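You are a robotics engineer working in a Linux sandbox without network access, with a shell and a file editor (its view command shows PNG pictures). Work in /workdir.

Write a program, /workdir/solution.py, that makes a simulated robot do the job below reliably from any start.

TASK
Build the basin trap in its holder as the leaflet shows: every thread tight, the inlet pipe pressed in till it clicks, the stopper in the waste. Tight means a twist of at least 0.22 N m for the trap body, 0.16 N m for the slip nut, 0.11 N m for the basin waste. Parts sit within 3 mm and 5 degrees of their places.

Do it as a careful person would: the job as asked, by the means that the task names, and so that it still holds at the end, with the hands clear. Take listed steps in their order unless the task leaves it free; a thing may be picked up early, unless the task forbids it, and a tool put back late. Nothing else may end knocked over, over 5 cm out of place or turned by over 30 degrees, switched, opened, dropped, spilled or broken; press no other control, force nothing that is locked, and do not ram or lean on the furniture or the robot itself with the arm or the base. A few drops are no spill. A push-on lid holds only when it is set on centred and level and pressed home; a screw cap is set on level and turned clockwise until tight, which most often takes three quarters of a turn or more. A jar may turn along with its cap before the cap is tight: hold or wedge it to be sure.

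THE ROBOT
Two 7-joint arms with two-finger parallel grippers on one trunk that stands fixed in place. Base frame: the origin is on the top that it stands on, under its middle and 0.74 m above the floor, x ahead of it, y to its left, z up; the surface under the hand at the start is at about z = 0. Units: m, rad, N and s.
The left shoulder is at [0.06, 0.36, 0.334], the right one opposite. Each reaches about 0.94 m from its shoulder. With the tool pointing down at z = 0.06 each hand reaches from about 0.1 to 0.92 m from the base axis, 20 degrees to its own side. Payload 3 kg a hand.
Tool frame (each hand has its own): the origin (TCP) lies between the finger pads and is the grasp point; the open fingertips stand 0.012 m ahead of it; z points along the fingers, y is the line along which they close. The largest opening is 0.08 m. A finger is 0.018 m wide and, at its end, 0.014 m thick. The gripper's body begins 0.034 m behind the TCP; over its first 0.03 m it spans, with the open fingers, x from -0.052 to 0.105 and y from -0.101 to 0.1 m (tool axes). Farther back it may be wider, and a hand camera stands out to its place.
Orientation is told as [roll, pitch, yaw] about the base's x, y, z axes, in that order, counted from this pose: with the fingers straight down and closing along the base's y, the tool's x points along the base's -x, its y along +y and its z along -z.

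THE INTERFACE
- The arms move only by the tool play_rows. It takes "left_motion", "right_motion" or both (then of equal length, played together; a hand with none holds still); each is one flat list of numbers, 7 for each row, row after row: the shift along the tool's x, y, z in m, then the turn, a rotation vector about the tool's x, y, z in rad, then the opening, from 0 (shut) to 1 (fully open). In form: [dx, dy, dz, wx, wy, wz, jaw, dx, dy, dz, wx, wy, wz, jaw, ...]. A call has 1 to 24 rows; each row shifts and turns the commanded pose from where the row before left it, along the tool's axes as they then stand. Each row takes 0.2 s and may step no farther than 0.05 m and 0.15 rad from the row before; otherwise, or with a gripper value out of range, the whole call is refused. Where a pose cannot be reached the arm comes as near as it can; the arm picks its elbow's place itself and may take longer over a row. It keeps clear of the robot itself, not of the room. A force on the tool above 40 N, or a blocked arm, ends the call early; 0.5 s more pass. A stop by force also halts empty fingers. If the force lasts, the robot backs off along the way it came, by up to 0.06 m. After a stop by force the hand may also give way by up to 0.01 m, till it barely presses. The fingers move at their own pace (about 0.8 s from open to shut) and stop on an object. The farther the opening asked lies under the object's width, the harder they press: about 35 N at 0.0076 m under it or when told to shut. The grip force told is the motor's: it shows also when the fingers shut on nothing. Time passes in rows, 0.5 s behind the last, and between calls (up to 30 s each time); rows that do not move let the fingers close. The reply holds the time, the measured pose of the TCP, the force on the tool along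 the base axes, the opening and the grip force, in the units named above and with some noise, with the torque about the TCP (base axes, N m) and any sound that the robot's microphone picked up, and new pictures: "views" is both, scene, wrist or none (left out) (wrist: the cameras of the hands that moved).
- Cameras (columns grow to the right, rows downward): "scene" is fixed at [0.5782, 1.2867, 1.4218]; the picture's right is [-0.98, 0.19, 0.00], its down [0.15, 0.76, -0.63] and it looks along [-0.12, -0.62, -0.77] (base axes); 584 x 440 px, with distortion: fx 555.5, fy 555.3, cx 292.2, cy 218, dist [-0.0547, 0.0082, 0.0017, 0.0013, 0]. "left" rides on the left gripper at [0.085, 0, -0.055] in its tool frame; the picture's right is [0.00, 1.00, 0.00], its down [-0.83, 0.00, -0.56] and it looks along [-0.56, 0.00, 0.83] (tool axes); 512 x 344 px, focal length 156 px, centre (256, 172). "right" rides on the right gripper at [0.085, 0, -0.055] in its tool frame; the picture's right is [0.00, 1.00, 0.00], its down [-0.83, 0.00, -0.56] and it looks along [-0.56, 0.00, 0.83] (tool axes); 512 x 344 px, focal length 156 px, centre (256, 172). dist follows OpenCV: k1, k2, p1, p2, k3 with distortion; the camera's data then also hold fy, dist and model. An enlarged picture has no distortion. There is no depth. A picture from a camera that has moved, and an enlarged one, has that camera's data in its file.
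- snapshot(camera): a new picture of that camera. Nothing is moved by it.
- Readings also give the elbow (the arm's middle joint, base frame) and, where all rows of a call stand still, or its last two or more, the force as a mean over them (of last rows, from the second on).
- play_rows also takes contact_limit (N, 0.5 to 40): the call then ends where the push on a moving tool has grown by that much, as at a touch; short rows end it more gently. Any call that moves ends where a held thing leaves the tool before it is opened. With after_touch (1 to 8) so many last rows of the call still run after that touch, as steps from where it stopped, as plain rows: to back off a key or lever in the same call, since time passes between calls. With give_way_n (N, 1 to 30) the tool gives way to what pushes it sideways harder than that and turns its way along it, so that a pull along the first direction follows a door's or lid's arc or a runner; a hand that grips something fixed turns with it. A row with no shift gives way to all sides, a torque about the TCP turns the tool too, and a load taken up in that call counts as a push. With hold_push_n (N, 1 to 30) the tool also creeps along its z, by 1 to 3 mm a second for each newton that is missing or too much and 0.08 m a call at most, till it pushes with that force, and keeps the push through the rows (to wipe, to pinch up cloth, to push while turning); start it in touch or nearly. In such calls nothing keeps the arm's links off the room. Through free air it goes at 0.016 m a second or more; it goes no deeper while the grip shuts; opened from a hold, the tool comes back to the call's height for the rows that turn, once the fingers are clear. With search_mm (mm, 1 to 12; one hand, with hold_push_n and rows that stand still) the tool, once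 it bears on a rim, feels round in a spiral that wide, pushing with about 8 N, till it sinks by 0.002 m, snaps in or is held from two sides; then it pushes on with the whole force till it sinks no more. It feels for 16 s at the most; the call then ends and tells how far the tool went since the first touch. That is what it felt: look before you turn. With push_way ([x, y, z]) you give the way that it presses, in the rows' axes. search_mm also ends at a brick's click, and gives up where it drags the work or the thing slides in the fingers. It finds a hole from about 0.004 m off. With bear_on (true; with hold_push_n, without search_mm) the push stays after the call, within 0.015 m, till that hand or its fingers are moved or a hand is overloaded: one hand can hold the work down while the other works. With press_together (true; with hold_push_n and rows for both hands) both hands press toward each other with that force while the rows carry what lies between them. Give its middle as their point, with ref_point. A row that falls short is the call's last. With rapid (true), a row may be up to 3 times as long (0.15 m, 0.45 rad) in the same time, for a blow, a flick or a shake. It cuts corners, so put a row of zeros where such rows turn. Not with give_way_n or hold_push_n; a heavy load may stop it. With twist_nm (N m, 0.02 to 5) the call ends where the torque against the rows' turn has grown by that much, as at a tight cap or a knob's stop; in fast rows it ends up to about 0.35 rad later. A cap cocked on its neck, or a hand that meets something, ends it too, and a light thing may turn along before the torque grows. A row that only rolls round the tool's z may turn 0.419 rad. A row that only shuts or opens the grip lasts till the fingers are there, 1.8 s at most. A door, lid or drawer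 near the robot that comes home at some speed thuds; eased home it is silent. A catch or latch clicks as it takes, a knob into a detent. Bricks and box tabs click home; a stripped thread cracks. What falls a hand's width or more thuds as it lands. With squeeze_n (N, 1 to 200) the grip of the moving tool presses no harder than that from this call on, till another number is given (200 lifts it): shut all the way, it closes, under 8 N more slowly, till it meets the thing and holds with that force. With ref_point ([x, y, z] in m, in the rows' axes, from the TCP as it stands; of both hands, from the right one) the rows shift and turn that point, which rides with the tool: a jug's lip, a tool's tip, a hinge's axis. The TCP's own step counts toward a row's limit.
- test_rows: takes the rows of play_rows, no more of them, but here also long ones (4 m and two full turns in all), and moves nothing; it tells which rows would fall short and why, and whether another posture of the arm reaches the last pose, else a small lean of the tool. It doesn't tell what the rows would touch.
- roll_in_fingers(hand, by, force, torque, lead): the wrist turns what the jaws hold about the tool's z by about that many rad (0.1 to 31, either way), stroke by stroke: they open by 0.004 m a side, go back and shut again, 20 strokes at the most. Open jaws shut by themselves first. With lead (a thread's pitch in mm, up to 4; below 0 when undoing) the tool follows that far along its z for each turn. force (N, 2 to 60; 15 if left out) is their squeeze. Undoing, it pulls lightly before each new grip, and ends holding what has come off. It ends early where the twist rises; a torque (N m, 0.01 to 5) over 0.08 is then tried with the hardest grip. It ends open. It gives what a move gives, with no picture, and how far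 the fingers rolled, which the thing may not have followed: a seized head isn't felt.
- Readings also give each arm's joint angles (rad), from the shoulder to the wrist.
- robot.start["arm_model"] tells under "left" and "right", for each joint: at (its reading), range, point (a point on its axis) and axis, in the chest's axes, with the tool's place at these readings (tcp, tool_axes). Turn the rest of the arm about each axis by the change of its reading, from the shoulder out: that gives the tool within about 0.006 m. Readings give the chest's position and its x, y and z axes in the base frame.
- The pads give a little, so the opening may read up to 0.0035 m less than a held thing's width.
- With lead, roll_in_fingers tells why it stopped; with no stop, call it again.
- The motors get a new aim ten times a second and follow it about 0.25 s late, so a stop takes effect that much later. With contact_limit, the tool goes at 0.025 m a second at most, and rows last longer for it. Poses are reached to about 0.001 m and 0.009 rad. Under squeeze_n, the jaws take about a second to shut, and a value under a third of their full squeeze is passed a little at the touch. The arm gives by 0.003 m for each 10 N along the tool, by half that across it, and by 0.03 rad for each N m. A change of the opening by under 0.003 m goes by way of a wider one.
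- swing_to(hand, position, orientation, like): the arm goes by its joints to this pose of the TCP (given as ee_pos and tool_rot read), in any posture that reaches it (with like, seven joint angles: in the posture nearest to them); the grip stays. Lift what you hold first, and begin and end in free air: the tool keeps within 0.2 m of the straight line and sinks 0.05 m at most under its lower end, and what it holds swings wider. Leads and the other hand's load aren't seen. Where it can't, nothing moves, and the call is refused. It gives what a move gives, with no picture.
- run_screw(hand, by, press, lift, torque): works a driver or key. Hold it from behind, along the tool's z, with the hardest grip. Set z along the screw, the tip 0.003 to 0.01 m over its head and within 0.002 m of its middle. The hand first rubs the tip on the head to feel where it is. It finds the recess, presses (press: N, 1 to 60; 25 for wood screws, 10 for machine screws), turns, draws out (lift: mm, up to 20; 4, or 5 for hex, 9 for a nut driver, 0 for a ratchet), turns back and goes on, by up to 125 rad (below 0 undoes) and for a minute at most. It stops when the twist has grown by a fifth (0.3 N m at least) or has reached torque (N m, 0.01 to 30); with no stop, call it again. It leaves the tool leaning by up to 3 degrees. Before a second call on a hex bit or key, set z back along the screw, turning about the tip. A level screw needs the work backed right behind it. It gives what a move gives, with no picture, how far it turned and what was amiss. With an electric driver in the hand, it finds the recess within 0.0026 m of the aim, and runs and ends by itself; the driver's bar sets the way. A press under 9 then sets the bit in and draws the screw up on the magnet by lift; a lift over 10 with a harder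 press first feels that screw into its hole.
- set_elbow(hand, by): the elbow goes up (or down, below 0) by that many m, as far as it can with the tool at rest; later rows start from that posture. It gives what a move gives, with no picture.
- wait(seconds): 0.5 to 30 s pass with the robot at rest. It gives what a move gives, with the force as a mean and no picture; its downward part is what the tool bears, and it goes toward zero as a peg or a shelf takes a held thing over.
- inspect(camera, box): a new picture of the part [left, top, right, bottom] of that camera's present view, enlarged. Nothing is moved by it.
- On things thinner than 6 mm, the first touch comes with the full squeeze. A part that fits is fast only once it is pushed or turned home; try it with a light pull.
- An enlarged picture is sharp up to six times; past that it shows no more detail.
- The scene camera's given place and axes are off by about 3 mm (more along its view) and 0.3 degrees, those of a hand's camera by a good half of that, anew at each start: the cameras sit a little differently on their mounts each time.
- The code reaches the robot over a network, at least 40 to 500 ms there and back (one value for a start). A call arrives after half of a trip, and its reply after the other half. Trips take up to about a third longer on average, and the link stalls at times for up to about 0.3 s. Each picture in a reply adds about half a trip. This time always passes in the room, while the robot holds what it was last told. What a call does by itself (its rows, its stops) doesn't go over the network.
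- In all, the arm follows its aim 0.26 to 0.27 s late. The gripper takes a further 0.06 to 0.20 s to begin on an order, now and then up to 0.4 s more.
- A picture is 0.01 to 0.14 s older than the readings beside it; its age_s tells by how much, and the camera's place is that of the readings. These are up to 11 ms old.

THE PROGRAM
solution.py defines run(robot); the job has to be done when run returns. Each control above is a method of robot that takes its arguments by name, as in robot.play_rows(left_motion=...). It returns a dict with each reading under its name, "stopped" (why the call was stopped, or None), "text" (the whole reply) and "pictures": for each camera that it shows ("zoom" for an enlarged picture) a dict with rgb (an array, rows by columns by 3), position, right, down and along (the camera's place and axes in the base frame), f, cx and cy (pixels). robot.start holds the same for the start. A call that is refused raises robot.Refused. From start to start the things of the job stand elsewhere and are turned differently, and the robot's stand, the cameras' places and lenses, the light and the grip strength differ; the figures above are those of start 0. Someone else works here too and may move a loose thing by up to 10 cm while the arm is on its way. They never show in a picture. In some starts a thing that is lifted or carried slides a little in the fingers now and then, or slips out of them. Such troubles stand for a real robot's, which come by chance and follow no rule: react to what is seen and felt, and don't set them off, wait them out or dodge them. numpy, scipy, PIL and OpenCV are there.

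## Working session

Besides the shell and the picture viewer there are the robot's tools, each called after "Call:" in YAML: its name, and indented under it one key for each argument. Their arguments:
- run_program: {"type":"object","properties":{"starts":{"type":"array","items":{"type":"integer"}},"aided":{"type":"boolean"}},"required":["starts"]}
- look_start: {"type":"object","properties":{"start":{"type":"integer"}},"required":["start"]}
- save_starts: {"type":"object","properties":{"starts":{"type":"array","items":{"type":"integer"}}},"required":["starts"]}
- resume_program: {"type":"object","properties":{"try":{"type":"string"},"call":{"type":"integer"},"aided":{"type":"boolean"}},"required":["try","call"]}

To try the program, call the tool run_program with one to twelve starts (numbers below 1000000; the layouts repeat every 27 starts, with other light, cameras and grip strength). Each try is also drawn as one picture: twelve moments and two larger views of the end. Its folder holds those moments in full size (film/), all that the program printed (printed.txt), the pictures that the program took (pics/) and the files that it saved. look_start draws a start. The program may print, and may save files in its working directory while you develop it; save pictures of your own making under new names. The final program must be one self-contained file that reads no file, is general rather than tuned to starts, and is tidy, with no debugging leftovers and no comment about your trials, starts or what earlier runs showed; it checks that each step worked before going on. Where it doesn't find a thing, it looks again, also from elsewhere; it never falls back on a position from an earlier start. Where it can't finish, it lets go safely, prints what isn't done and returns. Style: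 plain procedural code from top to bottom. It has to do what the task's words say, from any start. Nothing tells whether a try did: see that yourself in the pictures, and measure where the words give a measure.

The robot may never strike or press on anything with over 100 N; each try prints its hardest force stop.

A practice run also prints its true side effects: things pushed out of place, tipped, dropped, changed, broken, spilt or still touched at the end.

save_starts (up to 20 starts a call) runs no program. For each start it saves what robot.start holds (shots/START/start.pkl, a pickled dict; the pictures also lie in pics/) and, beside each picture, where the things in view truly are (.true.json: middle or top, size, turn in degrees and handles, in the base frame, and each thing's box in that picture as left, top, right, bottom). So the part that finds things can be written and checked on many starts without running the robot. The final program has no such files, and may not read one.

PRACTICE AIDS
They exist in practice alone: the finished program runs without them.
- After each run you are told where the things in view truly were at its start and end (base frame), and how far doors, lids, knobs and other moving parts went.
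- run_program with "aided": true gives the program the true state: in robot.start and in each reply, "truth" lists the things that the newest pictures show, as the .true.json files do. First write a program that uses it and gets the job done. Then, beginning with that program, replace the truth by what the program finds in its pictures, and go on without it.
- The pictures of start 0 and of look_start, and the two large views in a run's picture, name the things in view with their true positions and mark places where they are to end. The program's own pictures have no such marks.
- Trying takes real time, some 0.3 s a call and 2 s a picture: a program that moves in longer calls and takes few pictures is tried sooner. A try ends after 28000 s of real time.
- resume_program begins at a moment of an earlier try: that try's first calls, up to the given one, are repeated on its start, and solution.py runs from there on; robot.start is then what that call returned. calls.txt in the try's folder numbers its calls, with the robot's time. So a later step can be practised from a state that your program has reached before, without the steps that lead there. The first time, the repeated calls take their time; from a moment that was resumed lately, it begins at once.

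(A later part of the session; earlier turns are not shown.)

```bash
cd /workdir && cat src/47_find.py src/50_plan.py
```

```text
# ---------------------------------------------------------------- finding things on the table

MAP_CORNER, MAP_STEP, MAP_SIZE = np.array([-0.15, -0.6]), 0.0015, (800, 1000)


def map_points(every):
    x, y = np.meshgrid(np.arange(0, MAP_SIZE[0], every), np.arange(0, MAP_SIZE[1], every))
    return np.dstack([np.dstack([x, y]) * MAP_STEP + MAP_CORNER, 0 * x])


def table_map(views):
    """Views from one place, the widest first, laid out on the table's plane."""
    points, eye = map_points(1), camera(views[0])[0]
    rgb, seen = np.zeros(points.shape, np.float32), np.zeros(points.shape[:2], bool)
    for view in views:
        pixels = project(view, points)
        inside = in_picture(view, pixels)
        rgb[inside], seen = sample(view['rgb'], pixels[inside]), seen | inside
    coarse = map_points(4)
    hidden = hidden_by_robot(views[0], coarse.reshape(-1, 3)).reshape(coarse.shape[:2])
    seen &= cv2.resize(hidden.astype(np.float32), MAP_SIZE) < 0.5
    seen &= np.linalg.norm(points[..., :2] - eye[:2], axis=-1) < 2.2 * eye[2]
    near = rgb[seen & (np.linalg.norm(points[..., :2] - [0.3, 0.1], axis=-1) < 0.5)][::7]
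    blueness = (near[:, 2] - near[:, 0]) / (near.sum(1) + 12)
    table = np.median(near[blueness >= np.percentile(blueness, 85) - 0.06], axis=0)
    balance = S['balance'].setdefault(views[0]['hand'], np.float32(TABLE_COLOUR / table))
    return dict(colour_classes(cv2.GaussianBlur(rgb, (0, 0), 0.6) * balance), eye=eye, seen=np.float32(seen),
                views=views)


def on_map(chart, layer, points):
    """A layer's values where the camera sees these points in space."""
    eye = chart['eye']
    scale = eye[2] / np.maximum(eye[2] - points[..., 2:], 1e-3)
    return sample(chart[layer], (eye[:2] + (points[..., :2] - eye[:2]) * scale - MAP_CORNER) / MAP_STEP)


def mask_solids(chart):
    """Mark as unseen what lies behind the leaflet or the trap, or beyond the table."""
    coarse, eye = map_points(4), chart['eye']
    hidden = np.zeros(coarse.shape[:2], bool)
    for height in np.arange(0, min(LEAFLET_HEIGHT, eye[2]), 0.01):
        points = coarse + (eye - coarse) * height / eye[2]
        if 'leaflet' in S['solids']:
            planes = S['solids']['leaflet']
            hidden |= (points @ planes[:, :3].T - planes[:, 3]).max(-1) < 0.003
        if S['built'] and height < trap_top():
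            hidden |= np.linalg.norm(points[..., :2] - S['holder'][:2], axis=-1) < 0.031
    if S['table'] is not None:
        hidden |= (coarse @ S['table'][:, :3].T - S['table'][:, 3]).max(-1) > 0
    chart['seen'] *= cv2.resize(hidden.astype(np.float32), MAP_SIZE) < 0.5


def placed(local, poses):
    """Points of a thing in the base frame, for rows of its x, y and yaw."""
    along = heading(poses[:, 2:3])
    return (poses[:, None] * [1, 1, 0] + local[:, :1] * along + local[:, 1:2] * np.cross(UP, along)
            + local[:, 2:] * UP)


def find_flat_thing(charts, colour, inside, outside, filling, yaws, coarse):
    """The x, y and yaw at which points inside a border have the colour and points outside it the table's."""
    def score(poses, spread):
        total = weight = filled = room = 0
        for chart in charts:
            inner, outer = placed(inside(spread), poses), placed(outside(spread), poses)
            seen = on_map(chart, 'seen', inner) * on_map(chart, 'seen', outer)
            total = total + (seen * on_map(chart, colour, inner) * on_map(chart, 'table', outer)).sum(1)
            weight = weight + seen.sum(1)
            middle = placed(filling, poses)
            seen = on_map(chart, 'seen', middle)
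            filled, room = filled + (seen * on_map(chart, colour, middle)).sum(1), room + seen.sum(1)
        return total / (weight + 0.2 * len(inside(spread))) * filled / (room + 1)

    spots = map_points(int(coarse / MAP_STEP)).reshape(-1, 3)
    spots = spots[np.max([on_map(chart, 'seen', spots) * on_map(chart, colour, spots) for chart in charts], 0) > 0.3]
    spots = spots[np.linalg.norm(spots, axis=1) < 0.85]
    if not len(spots):
        return np.zeros(3), 0.0
    scores = np.array([score(spots + yaw * UP, coarse) for yaw in yaws])
    turn, spot = np.unravel_index(scores.argmax(), scores.shape)
    best, steps = spots[spot] + yaws[turn] * UP, np.array([coarse, coarse, yaws[1] - yaws[0]])
    grid = np.mgrid[-4:5, -4:5, -4:5].reshape(3, -1).T / 4
    for share in (1.5, 0.7, 0.3):
        poses = best + grid * steps * share
        scores = score(poses, max(0.004, coarse * share / 3))
        top = scores > 0.98 * scores.max()
        best = poses[top].mean(0) if top.any() else best
    return best, scores.max()


def find_slab(charts, colour, size):
    """The place of a rectangular slab."""
    side = np.linspace(-0.8, 0.8, 6)
    border = np.array([(s, e) for e in (-1, 1) for s in side] + [(e, s) for e in (-1, 1) for s in side])
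    outward = np.pad(np.trunc(border), ((0, 0), (0, 1)))
    border = np.column_stack([border * size[:2], np.full(len(border), size[2] / 2)])
    return find_flat_thing(charts, colour, lambda spread: border - spread * outward,
                           lambda spread: border + (spread + 0.003) * outward, border * [0.5, 0.6, 2],
                           np.radians(np.arange(0, 180, 7.5)), 0.009)


def find_leaflet(charts):
    """The leaflet's faces as planes; its pose is that of the middle of its foot, with y to the back."""
    half, slope = LEAFLET_WIDTH / 2, unit(np.array([0, LEAFLET_LEAN, LEAFLET_HEIGHT]))
    across, rise = np.eye(3)[0], np.linspace(0.01, 0.16, 5)
    border = np.array([x * across for x in np.linspace(-0.9, 0.9, 10) * half]
                      + [e * half * across + r * slope for e in (-1, 1) for r in rise])
    inward = np.array([slope] * 10 + [across] * 5 + [-across] * 5)
    outward = np.array([[0, -1, 0]] * 10 + [-across] * 5 + [across] * 5)
    filling = np.array([x * half * across + r * slope for x in (-.8, -.3, .3, .8) for r in (0.04, 0.12, 0.2)])
    shifted = np.array([0, -0.02, 0])
    place, score = find_flat_thing(charts, 'pale', lambda spread: border + spread * inward + shifted,
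                                   lambda spread: border + spread * outward + shifted, filling + shifted,
                                   np.radians(np.arange(0, 360, 7.5)), 0.024)
    x = heading(place[2])
    y, foot = np.cross(UP, x), placed(shifted[None], place[None])[0, 0]
    front = slope[1] * UP - slope[2] * y
    return np.array([[*x, x @ foot + half], [*-x, half - x @ foot], [*y, y @ foot + LEAFLET_DEPTH],
                     [*UP, LEAFLET_HEIGHT], [*front, front @ foot]]), score


def find_table(charts):
    """The table's edges as outward normals and distances, the far one first; they are square with the holder."""
    across = heading(S['holder'][2] + np.pi / 2)
    away = across * np.sign(across @ S['solids']['leaflet'][2, :3])
    sides = heading(bearing(away) + np.arange(4) * np.pi / 2)
    points = map_points(4)
    table = np.max([on_map(chart, 'seen', points) * on_map(chart, 'table', points) for chart in charts], 0) > 0.8
    table = cv2.morphologyEx(table.astype(np.uint8), cv2.MORPH_OPEN, np.ones((5, 5))) > 0
    return np.column_stack([sides, np.percentile(points[table] @ sides.T, 99.8, axis=0)])


def outline_score(chart, name, feet):
    """How well an upright part with its foot at these places matches its colour's outline, and how much is seen."""
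    part, eye, corners = PARTS[name], chart['eye'], PARTS[name]['hull']
    around = heading(np.linspace(0, 2 * np.pi, 20, endpoint=False))[:, :2]
    scale = eye[2] / (eye[2] - feet[:, 2:] - corners[:, 1])
    reach = ((feet[:, :2] - eye[:2]) @ around.T)[..., None] + corners[:, 0]
    outermost = (reach * scale[:, None]).argmax(-1)
    scale = np.take_along_axis(scale, outermost, 1)[..., None]
    border = eye[:2] + (feet[:, None, :2] - eye[:2] + corners[outermost, :1] * around) * scale

    def layer(kind, outward):
        return sample(chart[kind], (border + outward * around - MAP_CORNER) / MAP_STEP)

    seen = layer('seen', 0.003) * layer('seen', -0.003)
    match = layer(part['colour'], -0.0022) * (1 - layer(part['colour'], 0.003))
    return (seen * match).mean(1), seen.mean(1)


def rest_height(name, places):
    """How high the foot of a part lies at these places: seals rest on the ribs of their board."""
    if name not in SEALS or S['board'] is None:
        return np.zeros(len(places))
    along = heading(S['board'][2])[:2]
    local = (places[:, :2] - S['board'][:2]) @ np.array([along, [-along[1], along[0]]]).T
    return np.where((np.abs(local) < BOARD[:2]).all(1), RIB_TOP, 0.0)


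def outline_candidates(charts, name, count=4):
    """The few places where a part's outline fits best."""
    part, feet = PARTS[name], map_points(2)
    near = np.zeros(feet.shape[:2], np.float32)
    for chart in charts:
        size = int(2 * part['radius'] / MAP_STEP) | 1
        chart['near'] = cv2.blur(chart[part['colour']] * chart['seen'], (size, size))
        near = np.maximum(near, on_map(chart, 'near', feet + part['height'] / 2 * UP))
    likely = (near > (0.08 if name in SEALS else 0.25)) & (np.linalg.norm(feet, axis=-1) < 0.95)
    if not likely.any():
        return []
    feet[likely, 2] = rest_height(name, feet[likely])
    match, weight = np.zeros_like(near), np.zeros_like(near)
    for chart in charts:
        one = np.zeros_like(near)
        one[likely], seen = outline_score(chart, name, feet[likely])
        match += (one + cv2.dilate(one, np.ones((3, 3)))) / 2
        weight[likely] += seen
    score, found = match * likely / np.maximum(weight + 0.1, 0.8), []
    while len(found) < count and score.max() > 0.15:
        best = np.unravel_index(score.argmax(), score.shape)
        found.append((feet[best].copy(), float(score[best])))
        score[np.linalg.norm(feet[..., :2] - feet[best][:2], axis=-1) < 0.03] = 0
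    return found


def stray_patches(chart, name):
    """The middles of the few largest patches of a part's colour that no known thing accounts for."""
    part, points, eye = PARTS[name], map_points(2).reshape(-1, 3), chart['eye']
    points = points[on_map(chart, part['colour'], points) * on_map(chart, 'seen', points) > 0.4]
    for thing, (x, y, radius, top) in obstacles():
        if thing != 'board' and (thing != 'holder' or part['colour'] in ('pale', 'chrome')):
            rays = points + (eye - points) * np.linspace(0, top / eye[2], 8)[:, None, None]
            points = points[np.hypot(rays[..., 0] - x, rays[..., 1] - y).min(0) > radius + 0.002]
    size, patches = np.hypot(part['radius'], part['height'] / 2) + 0.008, []
    while len(patches) < 3 and len(points) > 8:
        near = np.linalg.norm(points[::len(points) // 500 + 1, None] - points, axis=-1) < size
        middle = points[near[near.sum(1).argmax()]].mean(0)
        patches.append(middle + (eye - middle) * min(part['radius'], part['height'] / 2) / eye[2])
        points = points[np.linalg.norm(points - middle, axis=1) > size]
    holder = np.append(S['holder'][:2], 0)
    if np.linalg.norm((eye - holder)[:2]) < 0.2:
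        patches += list(holder + 0.055 * heading(YAWS[::4]))
    return patches


def sharpest_views(charts, point):
    """Of each chart that sees a point, the view that shows it best."""
    return [max(chart['views'], key=lambda view: (in_picture(view, project(view, point), 30), view['f']))
            for chart in charts if on_map(chart, 'seen', point) > 0.5]


def find_parts(charts, names):
    """Give each of these parts the free place at which its outline and its edges fit best, if there is one."""
    found = []
    for name in names:
        for foot, score in outline_candidates(charts, name):
            views, fits = sharpest_views(charts, foot + PARTS[name]['height'] / 2 * UP), []
            for view in views:
                near = seek([view], name, foot, np.eye(3), (0.008, 0.008, 0))[0]
                fits.append(fit([view], name, near, np.eye(3), [0.003, 0.003], (3, 3)))
            if fits:
                found.append((score + np.mean([one[3] for one in fits]), name, max(fits, key=lambda one: one[3])[0],
                              views))
    for score, name, foot, views in sorted(found, key=lambda one: -one[0]):
        taken = any(np.linalg.norm(thing['foot'][:2] - foot[:2]) < 0.03 for thing in S['things'].values())
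        if score > 1.0 and name not in S['things'] and not taken:
            S['things'][name] = dict(foot=foot, axes=np.eye(3))
            if name == 'trap body':
                best_turn(views, name, outlet_lines, np.pi)


# ---------------------------------------------------------------- planning

def obstacles():
    """Upright cylinders that stand for the things on the table: name, then x, y, radius and top."""
    found = []
    if S['holder'] is not None:
        found += [('holder', (*S['holder'][:2], 0.078, 0.012)), ('holder', (*S['holder'][:2], 0.04, HOLDER_TOP))]
    if S['board'] is not None:
        along = heading(S['board'][2])[:2]
        found += [('board', (*(S['board'][:2] + s * along), 0.048, RIB_TOP)) for s in np.linspace(-0.08, 0.08, 5)]
    for name, thing in S['things'].items():
        if name != S['held']:
            part, axis = PARTS[name], thing['axes'][:, 2]
            middle, lean = thing['foot'] + axis * part['height'] / 2, np.hypot(*axis[:2])
            top = middle[2] + abs(axis[2]) * part['height'] / 2 + lean * part['radius']
            found.append((name, (*middle[:2], np.hypot(part['radius'], lean * part['height'] / 2), top)))
            if name == 'trap body':
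                outlet = thing['foot'] + thing['axes'] @ [0.038, 0, OUTLET_HEIGHT]
                found.append(('outlet', (*outlet[:2], 0.026, outlet[2] + OUTLET[1, 2])))
    return found


def trap_top():
    return max([HOLDER_TOP] + [S['things'][name]['foot'][2] + PARTS[name]['height'] for name in S['built']])


def free_spots(near):
    """Places on the table with room all round, the best first."""
    spots = map_points(20).reshape(-1, 3)
    posts = [cylinder[:3] for _, cylinder in obstacles()] + [(x, y, 0.15) for x, y, _ in [*SHOULDERS, 0 * UP]]
    room = np.min([np.hypot(spots[:, 0] - x, spots[:, 1] - y) - radius for x, y, radius in posts]
                  + [(spots @ planes[:, :3].T - planes[:, 3]).max(1) - 0.08 for planes in S['solids'].values()]
                  + [(S['table'][:, 3] - spots @ S['table'][:, :3].T).min(1)], 0)
    return spots[np.argsort(np.linalg.norm(spots - near, axis=1) + 6 * np.maximum(0.09 - room, 0))[:20]]


def plan_column(hand, low, rise, axes, opening, skip=(), way=UP, tries=6):
    """The ways, best first, in which a tool with any of these axes can draw back from its low place."""
    index, q = postures(hand, low, axes, tries)
    if not len(q):
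        return []
    low, way = (np.broadcast_to(vectors, (len(axes), 3))[index] for vectors in (low, way))
    axes, track, gap, good = axes[index], [], np.ones(len(q)), np.ones(len(q), bool)
    for distance in np.linspace(0, rise, int(rise / 0.03) + 2):
        q, done = inverse(hand, low + distance * way, axes, q, rounds=8)
        track.append(q)
        gap, good = np.minimum(gap, clearance(hand, q, opening, skip=skip, alone=True)), good & done
    cost = (np.maximum(awkwardness(hand, track[0]), awkwardness(hand, q)) + 1000 * np.maximum(0.04 - gap, 0) ** 2
            + 0.015 / (np.clip(gap, 0, 0.04) + 0.002))
    return [dict(hand=hand, cost=cost[i], index=index[i], axes=axes[i], way=way[i], track=np.array(track)[:, i],
                 opening=opening) for i in np.argsort(cost) if good[i] and gap[i] > 0]


def cheapest(plans, what):
    if not plans:
        raise Trouble('no arm can reach ' + what)
    return min(plans, key=lambda plan: plan['cost'])


def nearest_plan(plans, what):
    """The best of the plans, counting how far their arms have to swing."""
    return cheapest([dict(plan, cost=plan['cost'] + 0.07 * np.abs(plan['track'][-1] - joints(plan['hand'])).max())
                     for plan in plans], what)


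def wide_opening(name):
    """An opening that clears a part where it is gripped."""
    return 2 * PARTS[name]['radius'] + 0.011 if name in SEALS else min(STEPS[name]['width'] + 0.025, FULL_OPENING)


def finger_depth(axes):
    """How far below the TCP the lowest corner of a fingertip lies."""
    return FINGER_WIDTH / 2 * abs(axes[2, 0]) - FINGERTIP * axes[2, 2]


def placing_axes(name, hold, free=False):
    """Tool axes that stand a held part upright, and turned as the holder or the leaflet asks unless free."""
    tilt = np.cross(hold[1][:, 2], -UP)
    size = np.arctan2(np.linalg.norm(tilt), -hold[1][2, 2])
    level = turned(unit(tilt) * size) if size > 0.03 else np.eye(3)
    front, yaws = TOOL_DOWN @ level @ hold[1][:, 0], YAWS
    if name == 'trap cup' and not free:
        yaws = S['holder'][2] + np.arange(6) * np.pi / 3 - bearing(front)
    if name == 'trap body' and not free:
        yaws = np.array([bearing(S['table'][3]) + TURN_TO_TIGHT - bearing(front)])
    return tool_axes(yaws) @ level


def plan_over_trap(hand, name, foot_in_hand, axes):
    """Ways to lower a held part from above the trap to its place."""
    rest = np.append(S['holder'][:2], trap_top() if name in SEALS else STEPS[name]['seat'])
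    return plan_column(hand, rest - axes @ foot_in_hand, trap_top() + (0.03 if name in SEALS else 0.022) - rest[2],
                       axes, wide_opening(name), S['built'] + ['holder', 'outlet'])


def plan_grasp(name):
    """The best hand and way to take a part from where it stands.

    A part that has to be taken aslant is only set down elsewhere, unless it is a seal.
    Otherwise the same hand must also be able to set it on the trap.
    """
    thing, grip = S['things'][name], STEPS[name]['grip']
    on_rib = name in SEALS and thing['foot'][2] > RIB_TOP / 2
    choices = [(YAWS, max(grip, FINGERTIP + 0.001), lean, 12 * on_rib) for lean in LEANS]
    if on_rib:
        choices = [(S['board'][2] + np.add.outer([np.pi / 2, -np.pi / 2], np.multiply(shares, ASLANT[name])).ravel(),
                    grip, lean, extra) for shares, extra in (([0, -0.3, 0.3], 0), ([-0.65, 0.65], 1), ([-1, 1], 2))
                   for lean in LEANS] + choices
    plans = []
    for yaws, grip, lean, extra in choices:
        extra, aside = extra + 4 * (lean != 0) + 2 * abs(lean), lean != 0 and name not in SEALS
        if plans and extra > cheapest(plans, name)['cost']:
            continue
        axes = tool_axes(yaws) @ turned([0, lean, 0])
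        grip, own = grip + finger_depth(axes[0]) - FINGERTIP, [name] + ['board'] * int(on_rib)
        for hand in HANDS:
            grasps = plan_column(hand, thing['foot'] + grip * UP, PARTS[name]['height'] + 0.05 - grip, axes,
                                 wide_opening(name), own + ['outlet'] * (name == 'trap body' and not aside),
                                 unit(UP - axes[:, :, 2]))
            hold, over = (-grip * axes[0][2], axes[0].T), [dict(cost=2, track=np.zeros((0, 7)))]
            if grasps and not aside:
                over = plan_over_trap(hand, name, hold[0], placing_axes(name, hold, free=True))
            for plan in grasps if over else []:
                plan['cost'] += extra + over[0]['cost'] + 0.15 * (hand != S['hand'])
                plan['cost'] += outlet_cost(plan, over) if name == 'trap body' and not aside else 0
                plans.append(dict(plan, grip=grip, aside=aside,
                                  busy=np.vstack([plan['track'][::-1], over[0]['track']])))
    return cheapest(plans, 'the ' + name)


def outlet_cost(grasp, over):
    """What speaks against a grasp of the trap body: an outlet out of sight, or an awkward turn to set it on."""
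    outlet = grasp['axes'].T @ S['things']['trap body']['axes']
    wanted = placing_axes('trap body', (None, outlet))[0]
    costs = [plan['cost'] for plan in over if plan['axes'][:, 1] @ wanted[:, 1] > 0.99]
    return 2 * (outlet[0, 0] - 0.3) ** 2 + min(costs + [over[0]['cost'] + 5]) - over[0]['cost']


def plan_steadying():
    """A way for one hand to hold the inlet pipe from the side, with one for the other to turn the waste above it."""
    inlet, inward = S['things']['inlet pipe']['foot'], heading(YAWS)
    level = np.stack([np.tile(-UP, (len(YAWS), 1)), np.cross(UP, inward), inward], -1) @ turned([0, 0.07, 0])
    neck = np.append(inlet[:2], STEADY_HEIGHT) - 0.003 * inward
    flange = np.append(inlet[:2], STEPS['basin waste']['seat'] + STEPS['basin waste']['grip'])
    swing = np.outer([-0.5, 0, 0.5], np.eye(7)[6]) * STROKE
    pairs = []
    for hand in HANDS:
        helper = other_hand(hand)
        turns = plan_column(hand, flange, 0.04, tool_axes(YAWS), FULL_OPENING, S['built'])
        for side in plan_column(helper, neck, 0.07, level, 0.06, S['built'], -level[:, :, 2], tries=16)[:40]:
            theirs, radii = robot_balls(helper, side['track'][0], 0.04)
            for turn in [one for one in turns if (one['index'] - side['index']) % (len(YAWS) // 2) == 0][:4]:
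                low, high = turn['track'][0] + swing, turn['track'][-1] + swing
                gaps = np.array([ball_gap(*robot_balls(hand, q, FULL_OPENING), theirs[0], radii).min()
                                 for q in (low, high)]) - [0.012, ARM_GAP + 0.004]
                cost = side['cost'] + awkwardness(hand, low).max() + 1500 * (np.maximum(0.025 - gaps, 0) ** 2).sum()
                pairs += [dict(cost=cost, side=side, turn=turn)] * int(gaps.min() > 0)
    return cheapest(pairs, 'the inlet pipe from the side')


def make_room(hand, busy):
    """Have the other arm wait where it is clear of this hand's arm in the busy postures."""
    other, busy = other_hand(hand), np.vstack([busy, np.linspace(joints(hand), busy[0], 6)])
    parks = np.array([joints(other)] + [[swing, lift, 0, bend, 0, np.pi - lift - bend, -0.8]
                                        for swing in np.linspace(-2.7, 2.7, 28)
                                        for lift, bend in ((-0.1, 2.15), (-0.5, 2.4), (-0.9, 2.5), (-0.9, 2.2))])
    middles, radii = robot_balls(hand, busy, FULL_OPENING)
    gap = ball_gap(*robot_balls(other, parks, FULL_OPENING), middles.reshape(-1, 3), np.tile(radii, len(busy)))
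    room = np.array([clearance(other, q, FULL_OPENING, alone=True) for q in np.linspace(parks, parks[0], 6)[:-2]])
    distance = np.abs(parks - parks[0])[:, :6].max(1)
    cost = (400 * np.maximum(0.08 - gap, 0) ** 2 + 2000 * np.maximum(0.03 - room[0], 0) ** 2
            + 100 * ((gap < ARM_GAP + 0.004) | (room[0] < 0.002)) - 15 * np.minimum(room.min(0), 0)
            + 0.04 * distance + 0.1 * (distance > 0) + 0.3 * np.maximum(parks[:, 0], 0))
    for best in np.argsort(cost)[:6]:
        if best == 0 or find_way(other, parks[best]):
            return travel(other, parks[best]) if best else None


def go_to_start(plan):
    """Bring a plan's hand to the far end of its way, with the other arm clear of it."""
    make_room(plan['hand'], plan.get('busy', plan['track'][::-1]))
    travel(plan['hand'], plan['track'][-1])
```

```bash
cd /workdir && cat src/60_look.py
```

```text
# ---------------------------------------------------------------- looking round

SURVEY_POSES = {'left': ([0.42, 0.42, 0.45], -np.pi / 2), 'right': ([0.36, -0.16, 0.45], np.pi / 2)}
SURVEY_BOXES = ([86, 0, 266, 121], [246, 0, 426, 121], [86, 105, 266, 226], [246, 105, 426, 226])
LOOKOUTS = np.array([(x, y, 0) for x in (0.25, 0.55) for y in (-0.15, 0.15, 0.45)])


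def wide_chart(hand):
    return table_map([snapshot(hand)] + [enlarge(hand, box) for box in SURVEY_BOXES])


def find_furniture(charts):
    """Find the leaflet, the holder, the table's edges and the board; tells whether the first two are plain to see."""
    S['solids']['leaflet'], leaflet_score = find_leaflet(charts)
    for chart in charts:
        mask_solids(chart)
    S['holder'], holder_score = find_slab(charts, 'pale', HOLDER_PLATE)
    if leaflet_score < 0.2 or holder_score < 0.5:
        return False
    S['table'] = find_table(charts)
    S['solids']['wall'] = -S['table'][:1]
    for chart in charts:
        mask_solids(chart)
    find_board(charts)
    return True


def find_board(charts):
    board, score = find_slab(charts, 'wood', BOARD)
    if score > 0.3:
        S['board'] = board


def survey():
    """Raise both hands and find everything on the table from there; look again from the side if need be."""
    call('play_rows', **{hand + '_motion': [0, 0, (pose(hand)[0][2] - 0.44) / 6, 0, 0, 0, 1] * 6 for hand in HANDS})
    charts = []
    for aside in ([0, 0, 0], [0.08, -0.1, 0]):
        for hand, (place, yaw) in SURVEY_POSES.items():
            glide(hand, np.add(place, aside), tool_axes(yaw), stride=0.045)
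        charts += [wide_chart(hand) for hand in HANDS]
        if find_furniture(charts):
            break
    else:
        raise Trouble('the holder or the leaflet is not to be seen')
    find_parts(charts, list(STEPS))
    for name in STEPS:
        if name not in S['things']:
            search(name, charts=charts)


def chart_over(spot):
    """A chart of the table round a spot, in a list that is empty if no hand can get above it."""
    for offset in [0 * UP, *(0.1 * heading(YAWS[::6]))]:
        plans = [plan for hand in HANDS
                 for plan in plan_column(hand, spot * [1, 1, 0] + offset + 0.33 * UP, 0, tool_axes(YAWS[::2]), 0.08)]
        if plans:
            break
    else:
        return []
    for plan in plans:
        plan['cost'] += 0.3 * (plan['hand'] != S['hand']) + S['random'].uniform(0, 0.3)
    plan = cheapest(plans, 'a place to look from')
    go_to_start(plan)
    hand, around = plan['hand'], spot * [1, 1, 0] + 0.16 * heading(YAWS)
    chart = table_map([snapshot(hand), close_up(hand, around)])
    mask_solids(chart)
    return [chart]


def find_fallen(chart, name):
    """Look closely, from where the chart was just made, at each patch that may be the part in any pose."""
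    hand, part = chart['views'][0]['hand'], PARTS[name]
    for middle in stray_patches(chart, name):
        view = close_up(hand, middle + (np.hypot(part['radius'], part['height'] / 2) + 0.03) * heading(YAWS))
        foot, axes, _, quality = fit_fallen(view, name, middle, 0.02)
        if quality > GOOD_FIT:
            S['things'][name] = dict(foot=foot, axes=axes)
            S['fallen'].add(name)
            if name == 'trap body':
                best_turn([view], name, outlet_lines, np.pi)
            return


def search(name, near=None, charts=()):
    """Look for a part from above: twice round where it was last known, then all over the table."""
    charts = list(charts)
    spots = list(LOOKOUTS) if near is None else [near, near, *sorted(LOOKOUTS, key=lambda s: np.linalg.norm(s - near))]
    for spot in spots:
        for chart in chart_over(spot):
            charts = charts[-3:] + [chart]
            if name in SEALS:
                find_board(charts)
            if name not in S['fallen']:
                find_parts(charts, [name])
            if name not in S['things'] and near is not None:
                find_fallen(chart, name)
        if name in S['things']:
            return


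def calibrate(hand):
    """Learn from three views of the holder how the hand's camera sits, and where this arm finds the socket."""
    middle, views = np.append(S['holder'][:2], 0), []
    for height in (0.062, 0.1, 0.15):
        plans = plan_column(hand, middle + height * UP, 0.01, tool_axes(YAWS), FULL_OPENING)
        for _ in range(3):
            if plans:
                plan = nearest_plan(plans, 'the holder')
                go_to_start(plan)
                views.append(close_up(hand, middle + 0.065 * heading(YAWS)))
                plans = [one for one in plans if one['axes'][:, 1] @ plan['axes'][:, 1] < 0.3]
        if len(views) >= 3:
            foot, axes, error, quality = fit(views, 'holder', middle, turned(S['holder'][2] * UP),
                                             [0.004, 0.004, 0, 0, 0, 0.03, 0] + [0.003] * 3 + [0.004] * 3,
                                             (24, 16, 10, 6, 4, 3, 3))
            if quality > GOOD_FIT:
                S['holder'], S['mount error'][hand] = np.append(foot[:2], bearing(axes[:, 0])), error
                S['socket'][hand] = foot
                return
    raise Trouble('the %s camera cannot measure the holder' % hand)


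def measure_on_table(hand, name):
    """Measure a part from just above it; tells whether it is there."""
    thing, fallen = S['things'][name], name in S['fallen']
    view = close_up(hand, cage(name, thing['foot'], thing['axes'], 0.03 if name == 'trap body' or fallen else 0.012))
    foot = seek([view], name, thing['foot'], thing['axes'], (0.01, 0.01, 0))[0]
    spread = [0.003, 0.003, 0.002, 0.08, 0.08, 0.1, 0.004] if fallen else [0.003, 0.003, 0, 0, 0, 0, 0.007]
    fits = [fit([view], name, foot, thing['axes'], spread)]
    if fallen:
        fits.append(fit_fallen(view, name, foot + thing['axes'][:, 2] * PARTS[name]['height'] / 2, 0.02))
    thing['foot'], thing['axes'], _, quality = fits[-1] if fits[-1][3] > fits[0][3] + 0.03 else fits[0]
    if name == 'trap body' and quality > GOOD_FIT:
        best_turn([view], name, outlet_lines, np.pi)
    return quality > GOOD_FIT


def held_pose(hand):
    """The held part, with its pose brought up to date."""
    (tcp, tool), thing = pose(hand), S['things'][S['held']]
    thing['foot'], thing['axes'] = tcp + tool @ S['hold'][0], tool @ S['hold'][1]
    return thing


def measure_hold(hand, view):
    """Measure how the held part sits in the fingers; if it is not where it was, see where it has slid to."""
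    name, thing, (tcp, tool) = S['held'], held_pose(hand), pose(hand)
    swings = [turned(lean * tool[:, 1]) for lean in sorted(0.07 * np.arange(-6, 7), key=abs)]
    best = fit_or_seek(view, name, [(tcp + swing @ (thing['foot'] - tcp), swing @ thing['axes']) for swing in swings],
                       (0.004, 0.004, 0.012),
                       [0.0006, 0.0015, 0.002, 0.015, 0.03, 0, 0.02 if name in SOFT_SEALS else 0.007], (tcp, tool))
    if best[3] > GOOD_FIT - 0.1:
        thing['foot'], thing['axes'] = best[:2]
        if name == 'trap cup':
            best_turn([view], name, hex_lines, np.pi / 6)
        if name == 'trap body':
            best_turn([view], name, outlet_lines, 0.3)
        S['hold'] = tool.T @ (thing['foot'] - tcp), tool.T @ thing['axes']


def measure_mouth(hand, view):
    """The middle of the trap's top, and whether the view shows enough of the topmost part to bear it out."""
    if not S['built']:
        return S['socket'][hand] + trap_top() * UP, True
    name = max(S['built'], key=lambda one: STEPS[one]['seat'] + PARTS[one]['height'])
    thing = S['things'][name]
    foot, axes, _, quality = fit_or_seek(view, name, [(thing['foot'], thing['axes'])], (0.003, 0.003, 0),
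                                         [0.0015, 0.0015, 0.0005, 0.01, 0.01, 0, 0.007])
    seen = quality > GOOD_FIT - 0.1 and len(seen_lines(view, name, foot, axes)[0]) > 70
    if seen:
        thing['foot'], thing['axes'] = np.append(foot[:2], STEPS[name]['seat']), axes
    return np.append((thing['foot'] + thing['axes'][:, 2] * PARTS[name]['height'])[:2], trap_top()), seen


def measure_on_trap(hand, name):
    """How far above its seat a part stands on the trap, on its highest side; None if it is not to be seen there."""
    thing, seat = S['things'][name], STEPS[name]['seat']
    axes, foot = turned(bearing(thing['axes'][:, 0]) * UP), np.append(thing['foot'][:2], seat + 0.003)
    view = close_up(hand, cage(name, foot, axes, 0.03 if name == 'trap body' else 0.012))
    guesses = [(seek([view], name, foot, axes, (0.002, 0.002, 0.007))[0], axes), (foot + 0.009 * UP, axes)]
    guesses += [(foot + 0.003 * UP, turned(tilt * way) @ axes) for tilt in (0.15, 0.3) for way in heading(YAWS[::3])]
    foot, axes, _, quality = fit_or_seek(view, name, guesses, (0.005, 0.005, 0.006),
                                         [0.001, 0.001, 0.002, 0.03, 0.03, 0, 0.004])
    if quality < GOOD_FIT - 0.1:
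        return None
    height = foot[2] - seat + PARTS[name]['radius'] * np.hypot(*axes[:2, 2])
    thing['foot'], thing['axes'] = np.append(foot[:2], foot[2] if height > 0.003 else seat), axes
    if name == 'trap body':
        best_turn([view], name, outlet_lines, np.pi)
    return height


def ring_high_side(hand, name, rim, doubt):
    """Look at a ring on the trap: None if it is down beyond the doubt, else the way in which it hangs highest.

    A neck seal that is part of the way down its pipe counts as down, for the slip nut takes it along.
    """
    seat, radii = np.append(rim[:2], STEPS[name]['seat']), PARTS[name]['outline'][:, 0]
    view = close_up(hand, np.vstack([cage(name, foot, np.eye(3), 0.008) for foot in (seat, rim)]))
    likeness = colour_classes(cv2.GaussianBlur(view['rgb'], (0, 0), 1) * S['balance'][hand])[PARTS[name]['colour']]
    down = max(ring_match(view, name, likeness, seat + aside + height * UP, np.eye(3))
               for aside in [0 * UP, *(0.001 * heading(YAWS[::4]))]
               for height in ((0, 0.002, 0.005) if name == 'neck seal' else (0,)))
    hanging, angle = max(
        (ring_match(view, name, likeness, rim + (RIMS[name][1] - radius * np.cos(tilt)) * heading(angle)
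                    - radius * np.sin(tilt) * UP, turned(tilt * np.cross(heading(angle), UP))), angle)
        for angle in YAWS for tilt in (0.05, 0.2, 0.32, 0.45) for radius in (radii.min(), radii.max()))
    if max(down, hanging) < 0.45:
        raise Missing('the %s is not on the trap' % name)
    return None if down > hanging + doubt else heading(angle)
```

```bash
cd /workdir && cat src/70_work.py
```

```text
# ---------------------------------------------------------------- the steps

def holds(hand, name):
    return S['jaw'][hand] == 0 and abs(S['now'][hand + '_opening'] - STEPS[name]['width']) < 0.004


def check_grip(hand):
    if not holds(hand, S['held']):
        raise Missing('the %s slipped from the fingers' % S['held'])


def take_hold(hand, name):
    """Note how a part that has just been gripped sits in the fingers."""
    (tcp, tool), thing, part = pose(hand), S['things'][name], PARTS[name]
    axes = thing['axes']
    if name in SOFT_SEALS:
        axes = np.column_stack([np.cross(tool[:, 1], UP), SQUASHED * tool[:, 1], UP])
    S['held'], S['hold'] = name, (tool.T @ (thing['foot'] - tcp), tool.T @ axes)
    heights = np.linspace(min(part['height'] / 2, 0.6 * part['radius']), part['height'], 4)
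    balls = [(height * UP, part['radius']) for height in heights]
    balls += [(np.array([0.04, 0, OUTLET_HEIGHT]), 0.025)] * (name == 'trap body')
    S['load'][hand] = [[*(S['hold'][0] + S['hold'][1] @ middle), radius] for middle, radius in balls]


def let_go(hand, opening):
    set_opening(hand, opening)
    S['held'], S['load'][hand] = None, ()


def rise_to(hand, height):
    if pose(hand)[0][2] < height:
        shift(hand, (height - pose(hand)[0][2]) * UP)


def pick_up(name):
    """Take a part from the table and lift it; look for it anew if it is no longer where it was."""
    for _ in range(7):
        if name not in S['things']:
            search(name, S['last seen'].get(name))
        if name not in S['things']:
            raise Trouble('the %s is nowhere to be seen' % name)
        thing, plan = S['things'][name], plan_grasp(name)
        hand, planned = plan['hand'], dict(thing)
        S['hand'], S['last seen'][name] = hand, thing['foot']
        go_to_start(plan)
        set_opening(hand, plan['opening'])
        above = pose(hand)[0]
        if not measure_on_table(hand, name):
            del S['things'][name]
            continue
        if np.linalg.norm(thing['foot'] - planned['foot']) > 0.008 or thing['axes'][:, 0] @ planned['axes'][:, 0] < 0.8:
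            continue
        place, above = thing['foot'] + plan['grip'] * UP, above + thing['foot'] - planned['foot']
        if approach(hand, place, plan['axes'], plan['way']) or np.linalg.norm(pose(hand)[0] - place) < 0.003:
            set_opening(hand, 0, squeeze_n=STEPS[name]['squeeze'])
            if holds(hand, name):
                take_hold(hand, name)
                glide(hand, above + 0.01 * UP)
                check_grip(hand)
                if not plan['aside']:
                    return
                set_down(hand)
                continue
            set_opening(hand, plan['opening'])
        glide(hand, above)
    raise Trouble('the %s cannot be gripped' % name)


def set_down(hand):
    """Stand the held part on a free spot of the table, and draw the open hand up."""
    name = S['held']
    for spot in free_spots(held_pose(hand)['foot']):
        axes = placing_axes(name, S['hold'], free=True)
        plans = plan_column(hand, spot - axes @ S['hold'][0], 0.07, axes, wide_opening(name))
        if not plans:
            continue
        go_to_start(nearest_plan(plans, 'the table'))
        check_grip(hand)
        above, axes = pose(hand)[0], line_up(hand, True)[0]
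        if approach(hand, spot + 0.002 * UP - axes @ S['hold'][0], axes) or held_pose(hand)['foot'][2] < 0.005:
            push_down(hand, 2, rows=3)
            thing = held_pose(hand)
            thing.update(foot=thing['foot'] * [1, 1, 0], axes=turned(bearing(thing['axes'][:, 0]) * UP))
            let_go(hand, wide_opening(name))
            return rise_to(hand, above[2])
        glide(hand, above)
    raise Trouble('there is no room to set the %s down' % name)


def line_up(hand, free, also=()):
    """Look at the held part and the other points given; gives the nearest tool axes that set it on, and the view."""
    name, thing = S['held'], held_pose(hand)
    view = close_up(hand, np.vstack([cage(name, thing['foot'], thing['axes'], 0.006 if len(also) else 0.02), *also]))
    measure_hold(hand, view)
    choices = placing_axes(name, S['hold'], free)
    return choices[np.argmax(choices[:, :, 1] @ pose(hand)[1][:, 1])], view


def bring_over_trap(hand, name):
    """Carry the held part over the trap and line it up; gives the middle of the trap's top and the tool's axes."""
    if name in ('trap cup', 'trap body'):
        line_up(hand, False)
    free = False
    plans = plan_over_trap(hand, name, S['hold'][0], placing_axes(name, S['hold']))
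    if not plans and name == 'trap body':
        plans, free = plan_over_trap(hand, name, S['hold'][0], placing_axes(name, S['hold'], free=True)), True
    go_to_start(nearest_plan(plans, 'the trap'))
    for attempt in range(4):
        check_grip(hand)
        axes, view = line_up(hand, free, np.append(S['holder'][:2], trap_top()) + 0.03 * heading(YAWS))
        mouth, seen = measure_mouth(hand, view)
        turn = Rot.from_matrix(axes @ pose(hand)[1].T).magnitude()
        if turn < 0.06 and held_pose(hand)['foot'][2] > trap_top() + 0.012 and (seen or attempt > 1):
            break
        glide(hand, mouth + 0.025 * UP - axes @ (S['hold'][0] + [0 if seen else 0.025, 0, 0]), axes)
    return mouth, axes


def insert(hand, name):
    """Set the held part down on the trap, feeling round for the way in if it catches."""
    mouth, axes = bring_over_trap(hand, name)
    place, rest, searches = mouth + 0.002 * UP - axes @ S['hold'][0], STEPS[name]['rest'], 0
    if approach(hand, place, axes):
        settle(hand, place, 0.0007)
    for _ in range(10):
        check_grip(hand)
        height = held_pose(hand)['foot'][2]
        if height > rest + 0.005:
            shift(hand, (rest + 0.003 - height) * UP, stride=0.005, contact_limit=5)
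        push_down(hand, 10 if name == 'inlet pipe' and height < rest + 0.006 else 4)
        reached = held_pose(hand)['foot'][2]
        if reached < rest + (0.0028 if searches else 0.0018):
            return check_grip(hand)
        if height - reached < 0.001:
            if searches == 2:
                break
            push_down(hand, 8, search_mm=3)
            searches += 1
    raise Trouble('the %s does not go in' % name)


def drop_ring(hand, name):
    """Let the held ring go just above the trap, as well centred as the arm can."""
    mouth, axes = bring_over_trap(hand, name)
    place = mouth - axes @ S['hold'][0]
    place[2] = max(place[2], mouth[2] + finger_depth(axes)) + 0.0012
    if not approach(hand, place, axes) and pose(hand)[0][2] > place[2] + 0.004:
        raise Trouble('the %s is stopped above the trap' % name)
    settle(hand, place, 0.0004)
    check_grip(hand)
    set_opening(hand, 2 * PARTS[name]['radius'] + 0.004)
    let_go(hand, wide_opening(name))
    S['things'][name].update(foot=np.append(mouth[:2], STEPS[name]['seat']), axes=np.eye(3))


def seat_ring(hand, name):
    """See that a ring is down; one that hangs on the rim is pressed level and wiped off it with shut fingers."""
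    height, _, press_at, wipe = RIMS[name]
    rim = np.append(S['things'][name]['foot'][:2], height)
    for _ in range(5):
        rise_to(hand, trap_top() + 0.04)
        side = ring_high_side(hand, name, rim)
        if side is None:
            return
        yaw = tool_angles(pose(hand)[1])[2]
        axes = tool_axes(yaw + wrap(bearing(side) - yaw, np.pi))
        set_opening(hand, 0, squeeze_n=10)
        glide(hand, rim * [1, 1, 0] + press_at * side + (trap_top() + 0.025) * UP, axes)
        approach(hand, rim + press_at * side + (FINGERTIP + 0.009) * UP, axes)
        push_down(hand, 2)
        play(hand, [[*(axes.T @ side * wipe / 10), 0, 0, 0]] * 10, hold_push_n=2)
        rise_to(hand, trap_top() + 0.025)
        set_opening(hand, 0.06)
        glide(hand, rim * [1, 1, 0] + (trap_top() + 0.04) * UP)
    raise Trouble('the %s hangs on the rim' % name)


def look_at_trap(hand, name):
    """Draw the open hand up and tell how far above its seat a part stands."""
    rise_to(hand, trap_top() + 0.04)
    height = measure_on_trap(hand, name)
    if height is None:
        shift(hand, 0 * UP, (0.9 if joints(hand)[6] > -0.8 else -0.9) * (1 if hand == 'right' else -1) * UP)
        height = measure_on_trap(hand, name)
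    if height is None:
        raise Missing('the %s is not on the trap' % name)
    return height


def reach_round(hand, name, plan=None):
    """Bring the open fingers down round a part that stands on the trap; gives how far above its seat it is."""
    thing, step = S['things'][name], STEPS[name]
    if plan is None:
        plan = cheapest(plan_over_trap(hand, name, step['grip'] * UP, tool_axes(YAWS)), 'the trap')
        make_room(hand, plan['track'])
    travel(hand, inverse(hand, np.append(thing['foot'][:2], trap_top() + 0.04), plan['axes'], plan['track'][0])[0][0])
    set_opening(hand, wide_opening(name))
    height = look_at_trap(hand, name)
    top = thing['foot'] + thing['axes'][:, 2] * PARTS[name]['height']
    if not approach(hand, np.append(top[:2], step['seat'] + max(height, 0) + step['grip']), plan['axes']):
        raise Trouble('the fingers do not get round the ' + name)
    return height


def roll(hand, angle, twist):
    """Turn what the fingers are round, following its thread; gives how far they rolled and what stopped them."""
    reply = call('roll_in_fingers', hand=hand, by=angle, force=25, torque=twist,
                 lead=float(np.sign(angle)) * THREAD_PITCH * 1000)
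    S['jaw'][hand] = min(reply[hand + '_opening'] / FULL_OPENING, 1)
    return reply.get('fingers rolled', 0), reply['stopped']


def screw_in(hand, name):
    """Turn a part that stands on its thread till it is tight; one that binds early is taken off to be set on anew."""
    step, rolled, stopped = STEPS[name], 0, None
    if S['held'] and pose(hand)[1][2, 2] > -0.999:
        let_go(hand, wide_opening(name))
        rise_to(hand, trap_top() + 0.04)
    if not S['held']:
        reach_round(hand, name)
    S['held'], S['load'][hand] = None, ()
    axis, run = pose(hand)[0][:2], 2 * np.pi * (step['rest'] - step['seat']) / THREAD_PITCH
    while not stopped and rolled < (run + 1 if name == 'basin waste' else 2 * run):
        angle, stopped = roll(hand, run / 2 + 1, step['twist'])
        rolled += max(angle, 1)
        glide(hand, np.append(axis, pose(hand)[0][2]), tool_axes(tool_angles(pose(hand)[1])[2]))
    tight = stopped and 'torque asked' in stopped
    set_opening(hand, wide_opening(name))
    if not stopped and name == 'basin waste':
        rise_to(hand, trap_top() + 0.04)
        hand, tight = tighten_waste(), True
    height = look_at_trap(hand, name)
    if tight and height < (0.0045 if rolled > 0.7 * run and name != 'basin waste' else 0.003):
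        return
    if stopped or tight:
        unscrew(hand, name, rolled + 3)
    raise Trouble('the %s does not run down its thread (%s)' % (name, stopped))


def unscrew(hand, name, angle):
    """Take a part off its thread, so that it is held as after picking it up."""
    height = reach_round(hand, name)
    S['things'][name]['foot'] = S['things'][name]['foot'] + max(height, 0) * UP
    roll(hand, -angle, 1.0)
    set_opening(hand, 0, squeeze_n=STEPS[name]['squeeze'])
    S['things'][name]['foot'] = pose(hand)[0] - STEPS[name]['grip'] * UP
    if holds(hand, name) and not shift(hand, 0.008 * UP, stride=0.002, contact_limit=2)['stopped']:
        S['things'][name]['foot'] = pose(hand)[0] - STEPS[name]['grip'] * UP
        S['built'].remove(name)
        take_hold(hand, name)


def tighten_waste():
    """The inlet pipe would turn along, so one hand holds it from the side while the other tightens the waste."""
    plan = plan_steadying()
    side, hand, helper = plan['side'], plan['turn']['hand'], plan['side']['hand']
    S['hand'], tight = hand, False
    go_to_start(side)
    set_opening(helper, side['opening'])
    back, inward = pose(helper)[0], side['axes'][:, 2]
    try:
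        if not approach(helper, forward(helper, side['track'][0])[0][0], side['axes'], -inward):
            raise Trouble('the %s hand does not get round the inlet pipe' % helper)
        set_opening(helper, 0, squeeze_n=25)
        if abs(S['now'][helper + '_opening'] - STEPS['dip pipe']['width']) > 0.004:
            raise Trouble('the %s hand has not got the inlet pipe' % helper)
        reach_round(hand, 'basin waste', plan['turn'])
        place = pose(hand)[0]
        for _ in range(20):
            glide(hand, place, turned(STROKE / 2 * UP) @ plan['turn']['axes'])
            set_opening(hand, 0, squeeze_n=25)
            reply = play(hand, [[0, 0, 0, 0, 0, STROKE / 22]] * 22, twist_nm=STEPS['basin waste']['twist'])
            tight = reply['stopped'] and 'torque grew' in reply['stopped']
            set_opening(hand, STEPS['basin waste']['width'] + 0.012)
            if tight:
                break
    finally:
        set_opening(hand, FULL_OPENING)
        rise_to(hand, trap_top() + 0.04)
        set_opening(helper, side['opening'])
        glide(helper, back)
    if not tight:
        raise Trouble('the basin waste does not come tight')
    return hand


def press_home(hand, name):
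    """Press the inlet pipe down till it clicks."""
    for force in (10, 16, 22):
        if 'snap' in S['sounds']:
            return
        if not S['held']:
            reach_round(hand, name)
            set_opening(hand, 0, squeeze_n=STEPS[name]['squeeze'])
            take_hold(hand, name)
        push_down(hand, force, rows=10)
    if 'snap' not in S['sounds']:
        raise Trouble('the %s does not click' % name)


def put_on(hand, name):
    """Bring the held part to the trap and count it as standing there."""
    S['sounds'] = ''
    if name in SEALS:
        drop_ring(hand, name)
    else:
        insert(hand, name)
    S['built'].append(name)


def secure(hand, name):
    """Do what a part still needs once it stands on the trap, let go of it and check it."""
    if name in SEALS:
        return seat_ring(hand, name)
    if STEPS[name]['twist']:
        return screw_in(hand, name)
    if name == 'inlet pipe':
        press_home(hand, name)
    if S['held']:
        let_go(hand, wide_opening(name))
    if look_at_trap(hand, name) > 0.004:
        reach_round(hand, name)
        set_opening(hand, 0, squeeze_n=STEPS[name]['squeeze'])
        push_down(hand, 8, search_mm=3)
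        set_opening(hand, wide_opening(name))
        if look_at_trap(hand, name) > 0.004:
            raise Trouble('the %s is not down' % name)


def back_off(name, missing):
    """After a mishap, draw the hand up with what it still holds, and forget a part that is gone."""
    hand = S['hand']
    if S['held'] and (name in S['built'] or not holds(hand, name)):
        S['last seen'][name] = held_pose(hand)['foot']
        missing = missing or name not in S['built']
        let_go(hand, wide_opening(name))
    tcp = pose(hand)[0]
    if np.linalg.norm(tcp[:2] - S['holder'][:2]) < 0.04:
        rise_to(hand, trap_top() + (0.03 + STEPS[name]['grip'] if S['held'] else 0.04))
    if missing:
        S['things'].pop(name, None)
        if name in S['built']:
            S['built'].remove(name)
            S['last seen'][name] = np.append(S['holder'][:2], 0)


def build_in(name):
    """Do one step of the leaflet, going on from wherever a mishap leaves it."""
    S['barred'] = []
    for _ in range(6):
        try:
            if name not in S['built']:
                if not S['held']:
                    pick_up(name)
                put_on(S['hand'], name)
            return secure(S['hand'], name)
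        except Trouble as trouble:
            print('Trying again:', trouble)
            back_off(name, isinstance(trouble, Missing))
    raise Trouble('the %s could not be built in' % name)


def give_up(hand):
    """Let go of a part that is still held: on a free spot, or failing that on whatever lies under it."""
    try:
        set_down(hand)
    except Trouble as trouble:
        print('Letting go where the hand is:', trouble)
        shift(hand, -held_pose(hand)['foot'][2] * UP, contact_limit=4)
        let_go(hand, FULL_OPENING)


def begin(robot):
    S.clear()
    S.update(robot=robot, now=robot.start, sounds='', random=np.random.default_rng(0), hand='right', held=None,
             arm={hand: load_arm(robot.start, hand) for hand in HANDS}, jaw=dict.fromkeys(HANDS, 1.0),
             load=dict.fromkeys(HANDS, ()), lens={}, balance={}, socket={}, solids={}, things={}, built=[],
             barred=[], holder=None, board=None, table=None)
    S['mount error'], S['last seen'] = dict.fromkeys(HANDS, np.zeros(6)), {}
    for hand in HANDS:
        view, (tcp, axes) = view_of(hand, robot.start['pictures'][hand]), pose(hand)
        S['lens'][hand] = dict(view, place=axes.T @ (view['place'] - tcp), axes=axes.T @ view['axes'])


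def run(robot):
    begin(robot)
    to_do = list(STEPS)
    try:
        survey()
        for hand in HANDS:
            calibrate(hand)
        while to_do:
            build_in(to_do[0])
            print('Done:', to_do.pop(0))
    except (Trouble, robot.Refused) as trouble:
        print('Stopped: %s. Not done: %s.' % (trouble, ', '.join(to_do)))
        if S['held']:
            give_up(S['hand'])
    rise_to(S['hand'], pose(S['hand'])[0][2] + 0.06)
```

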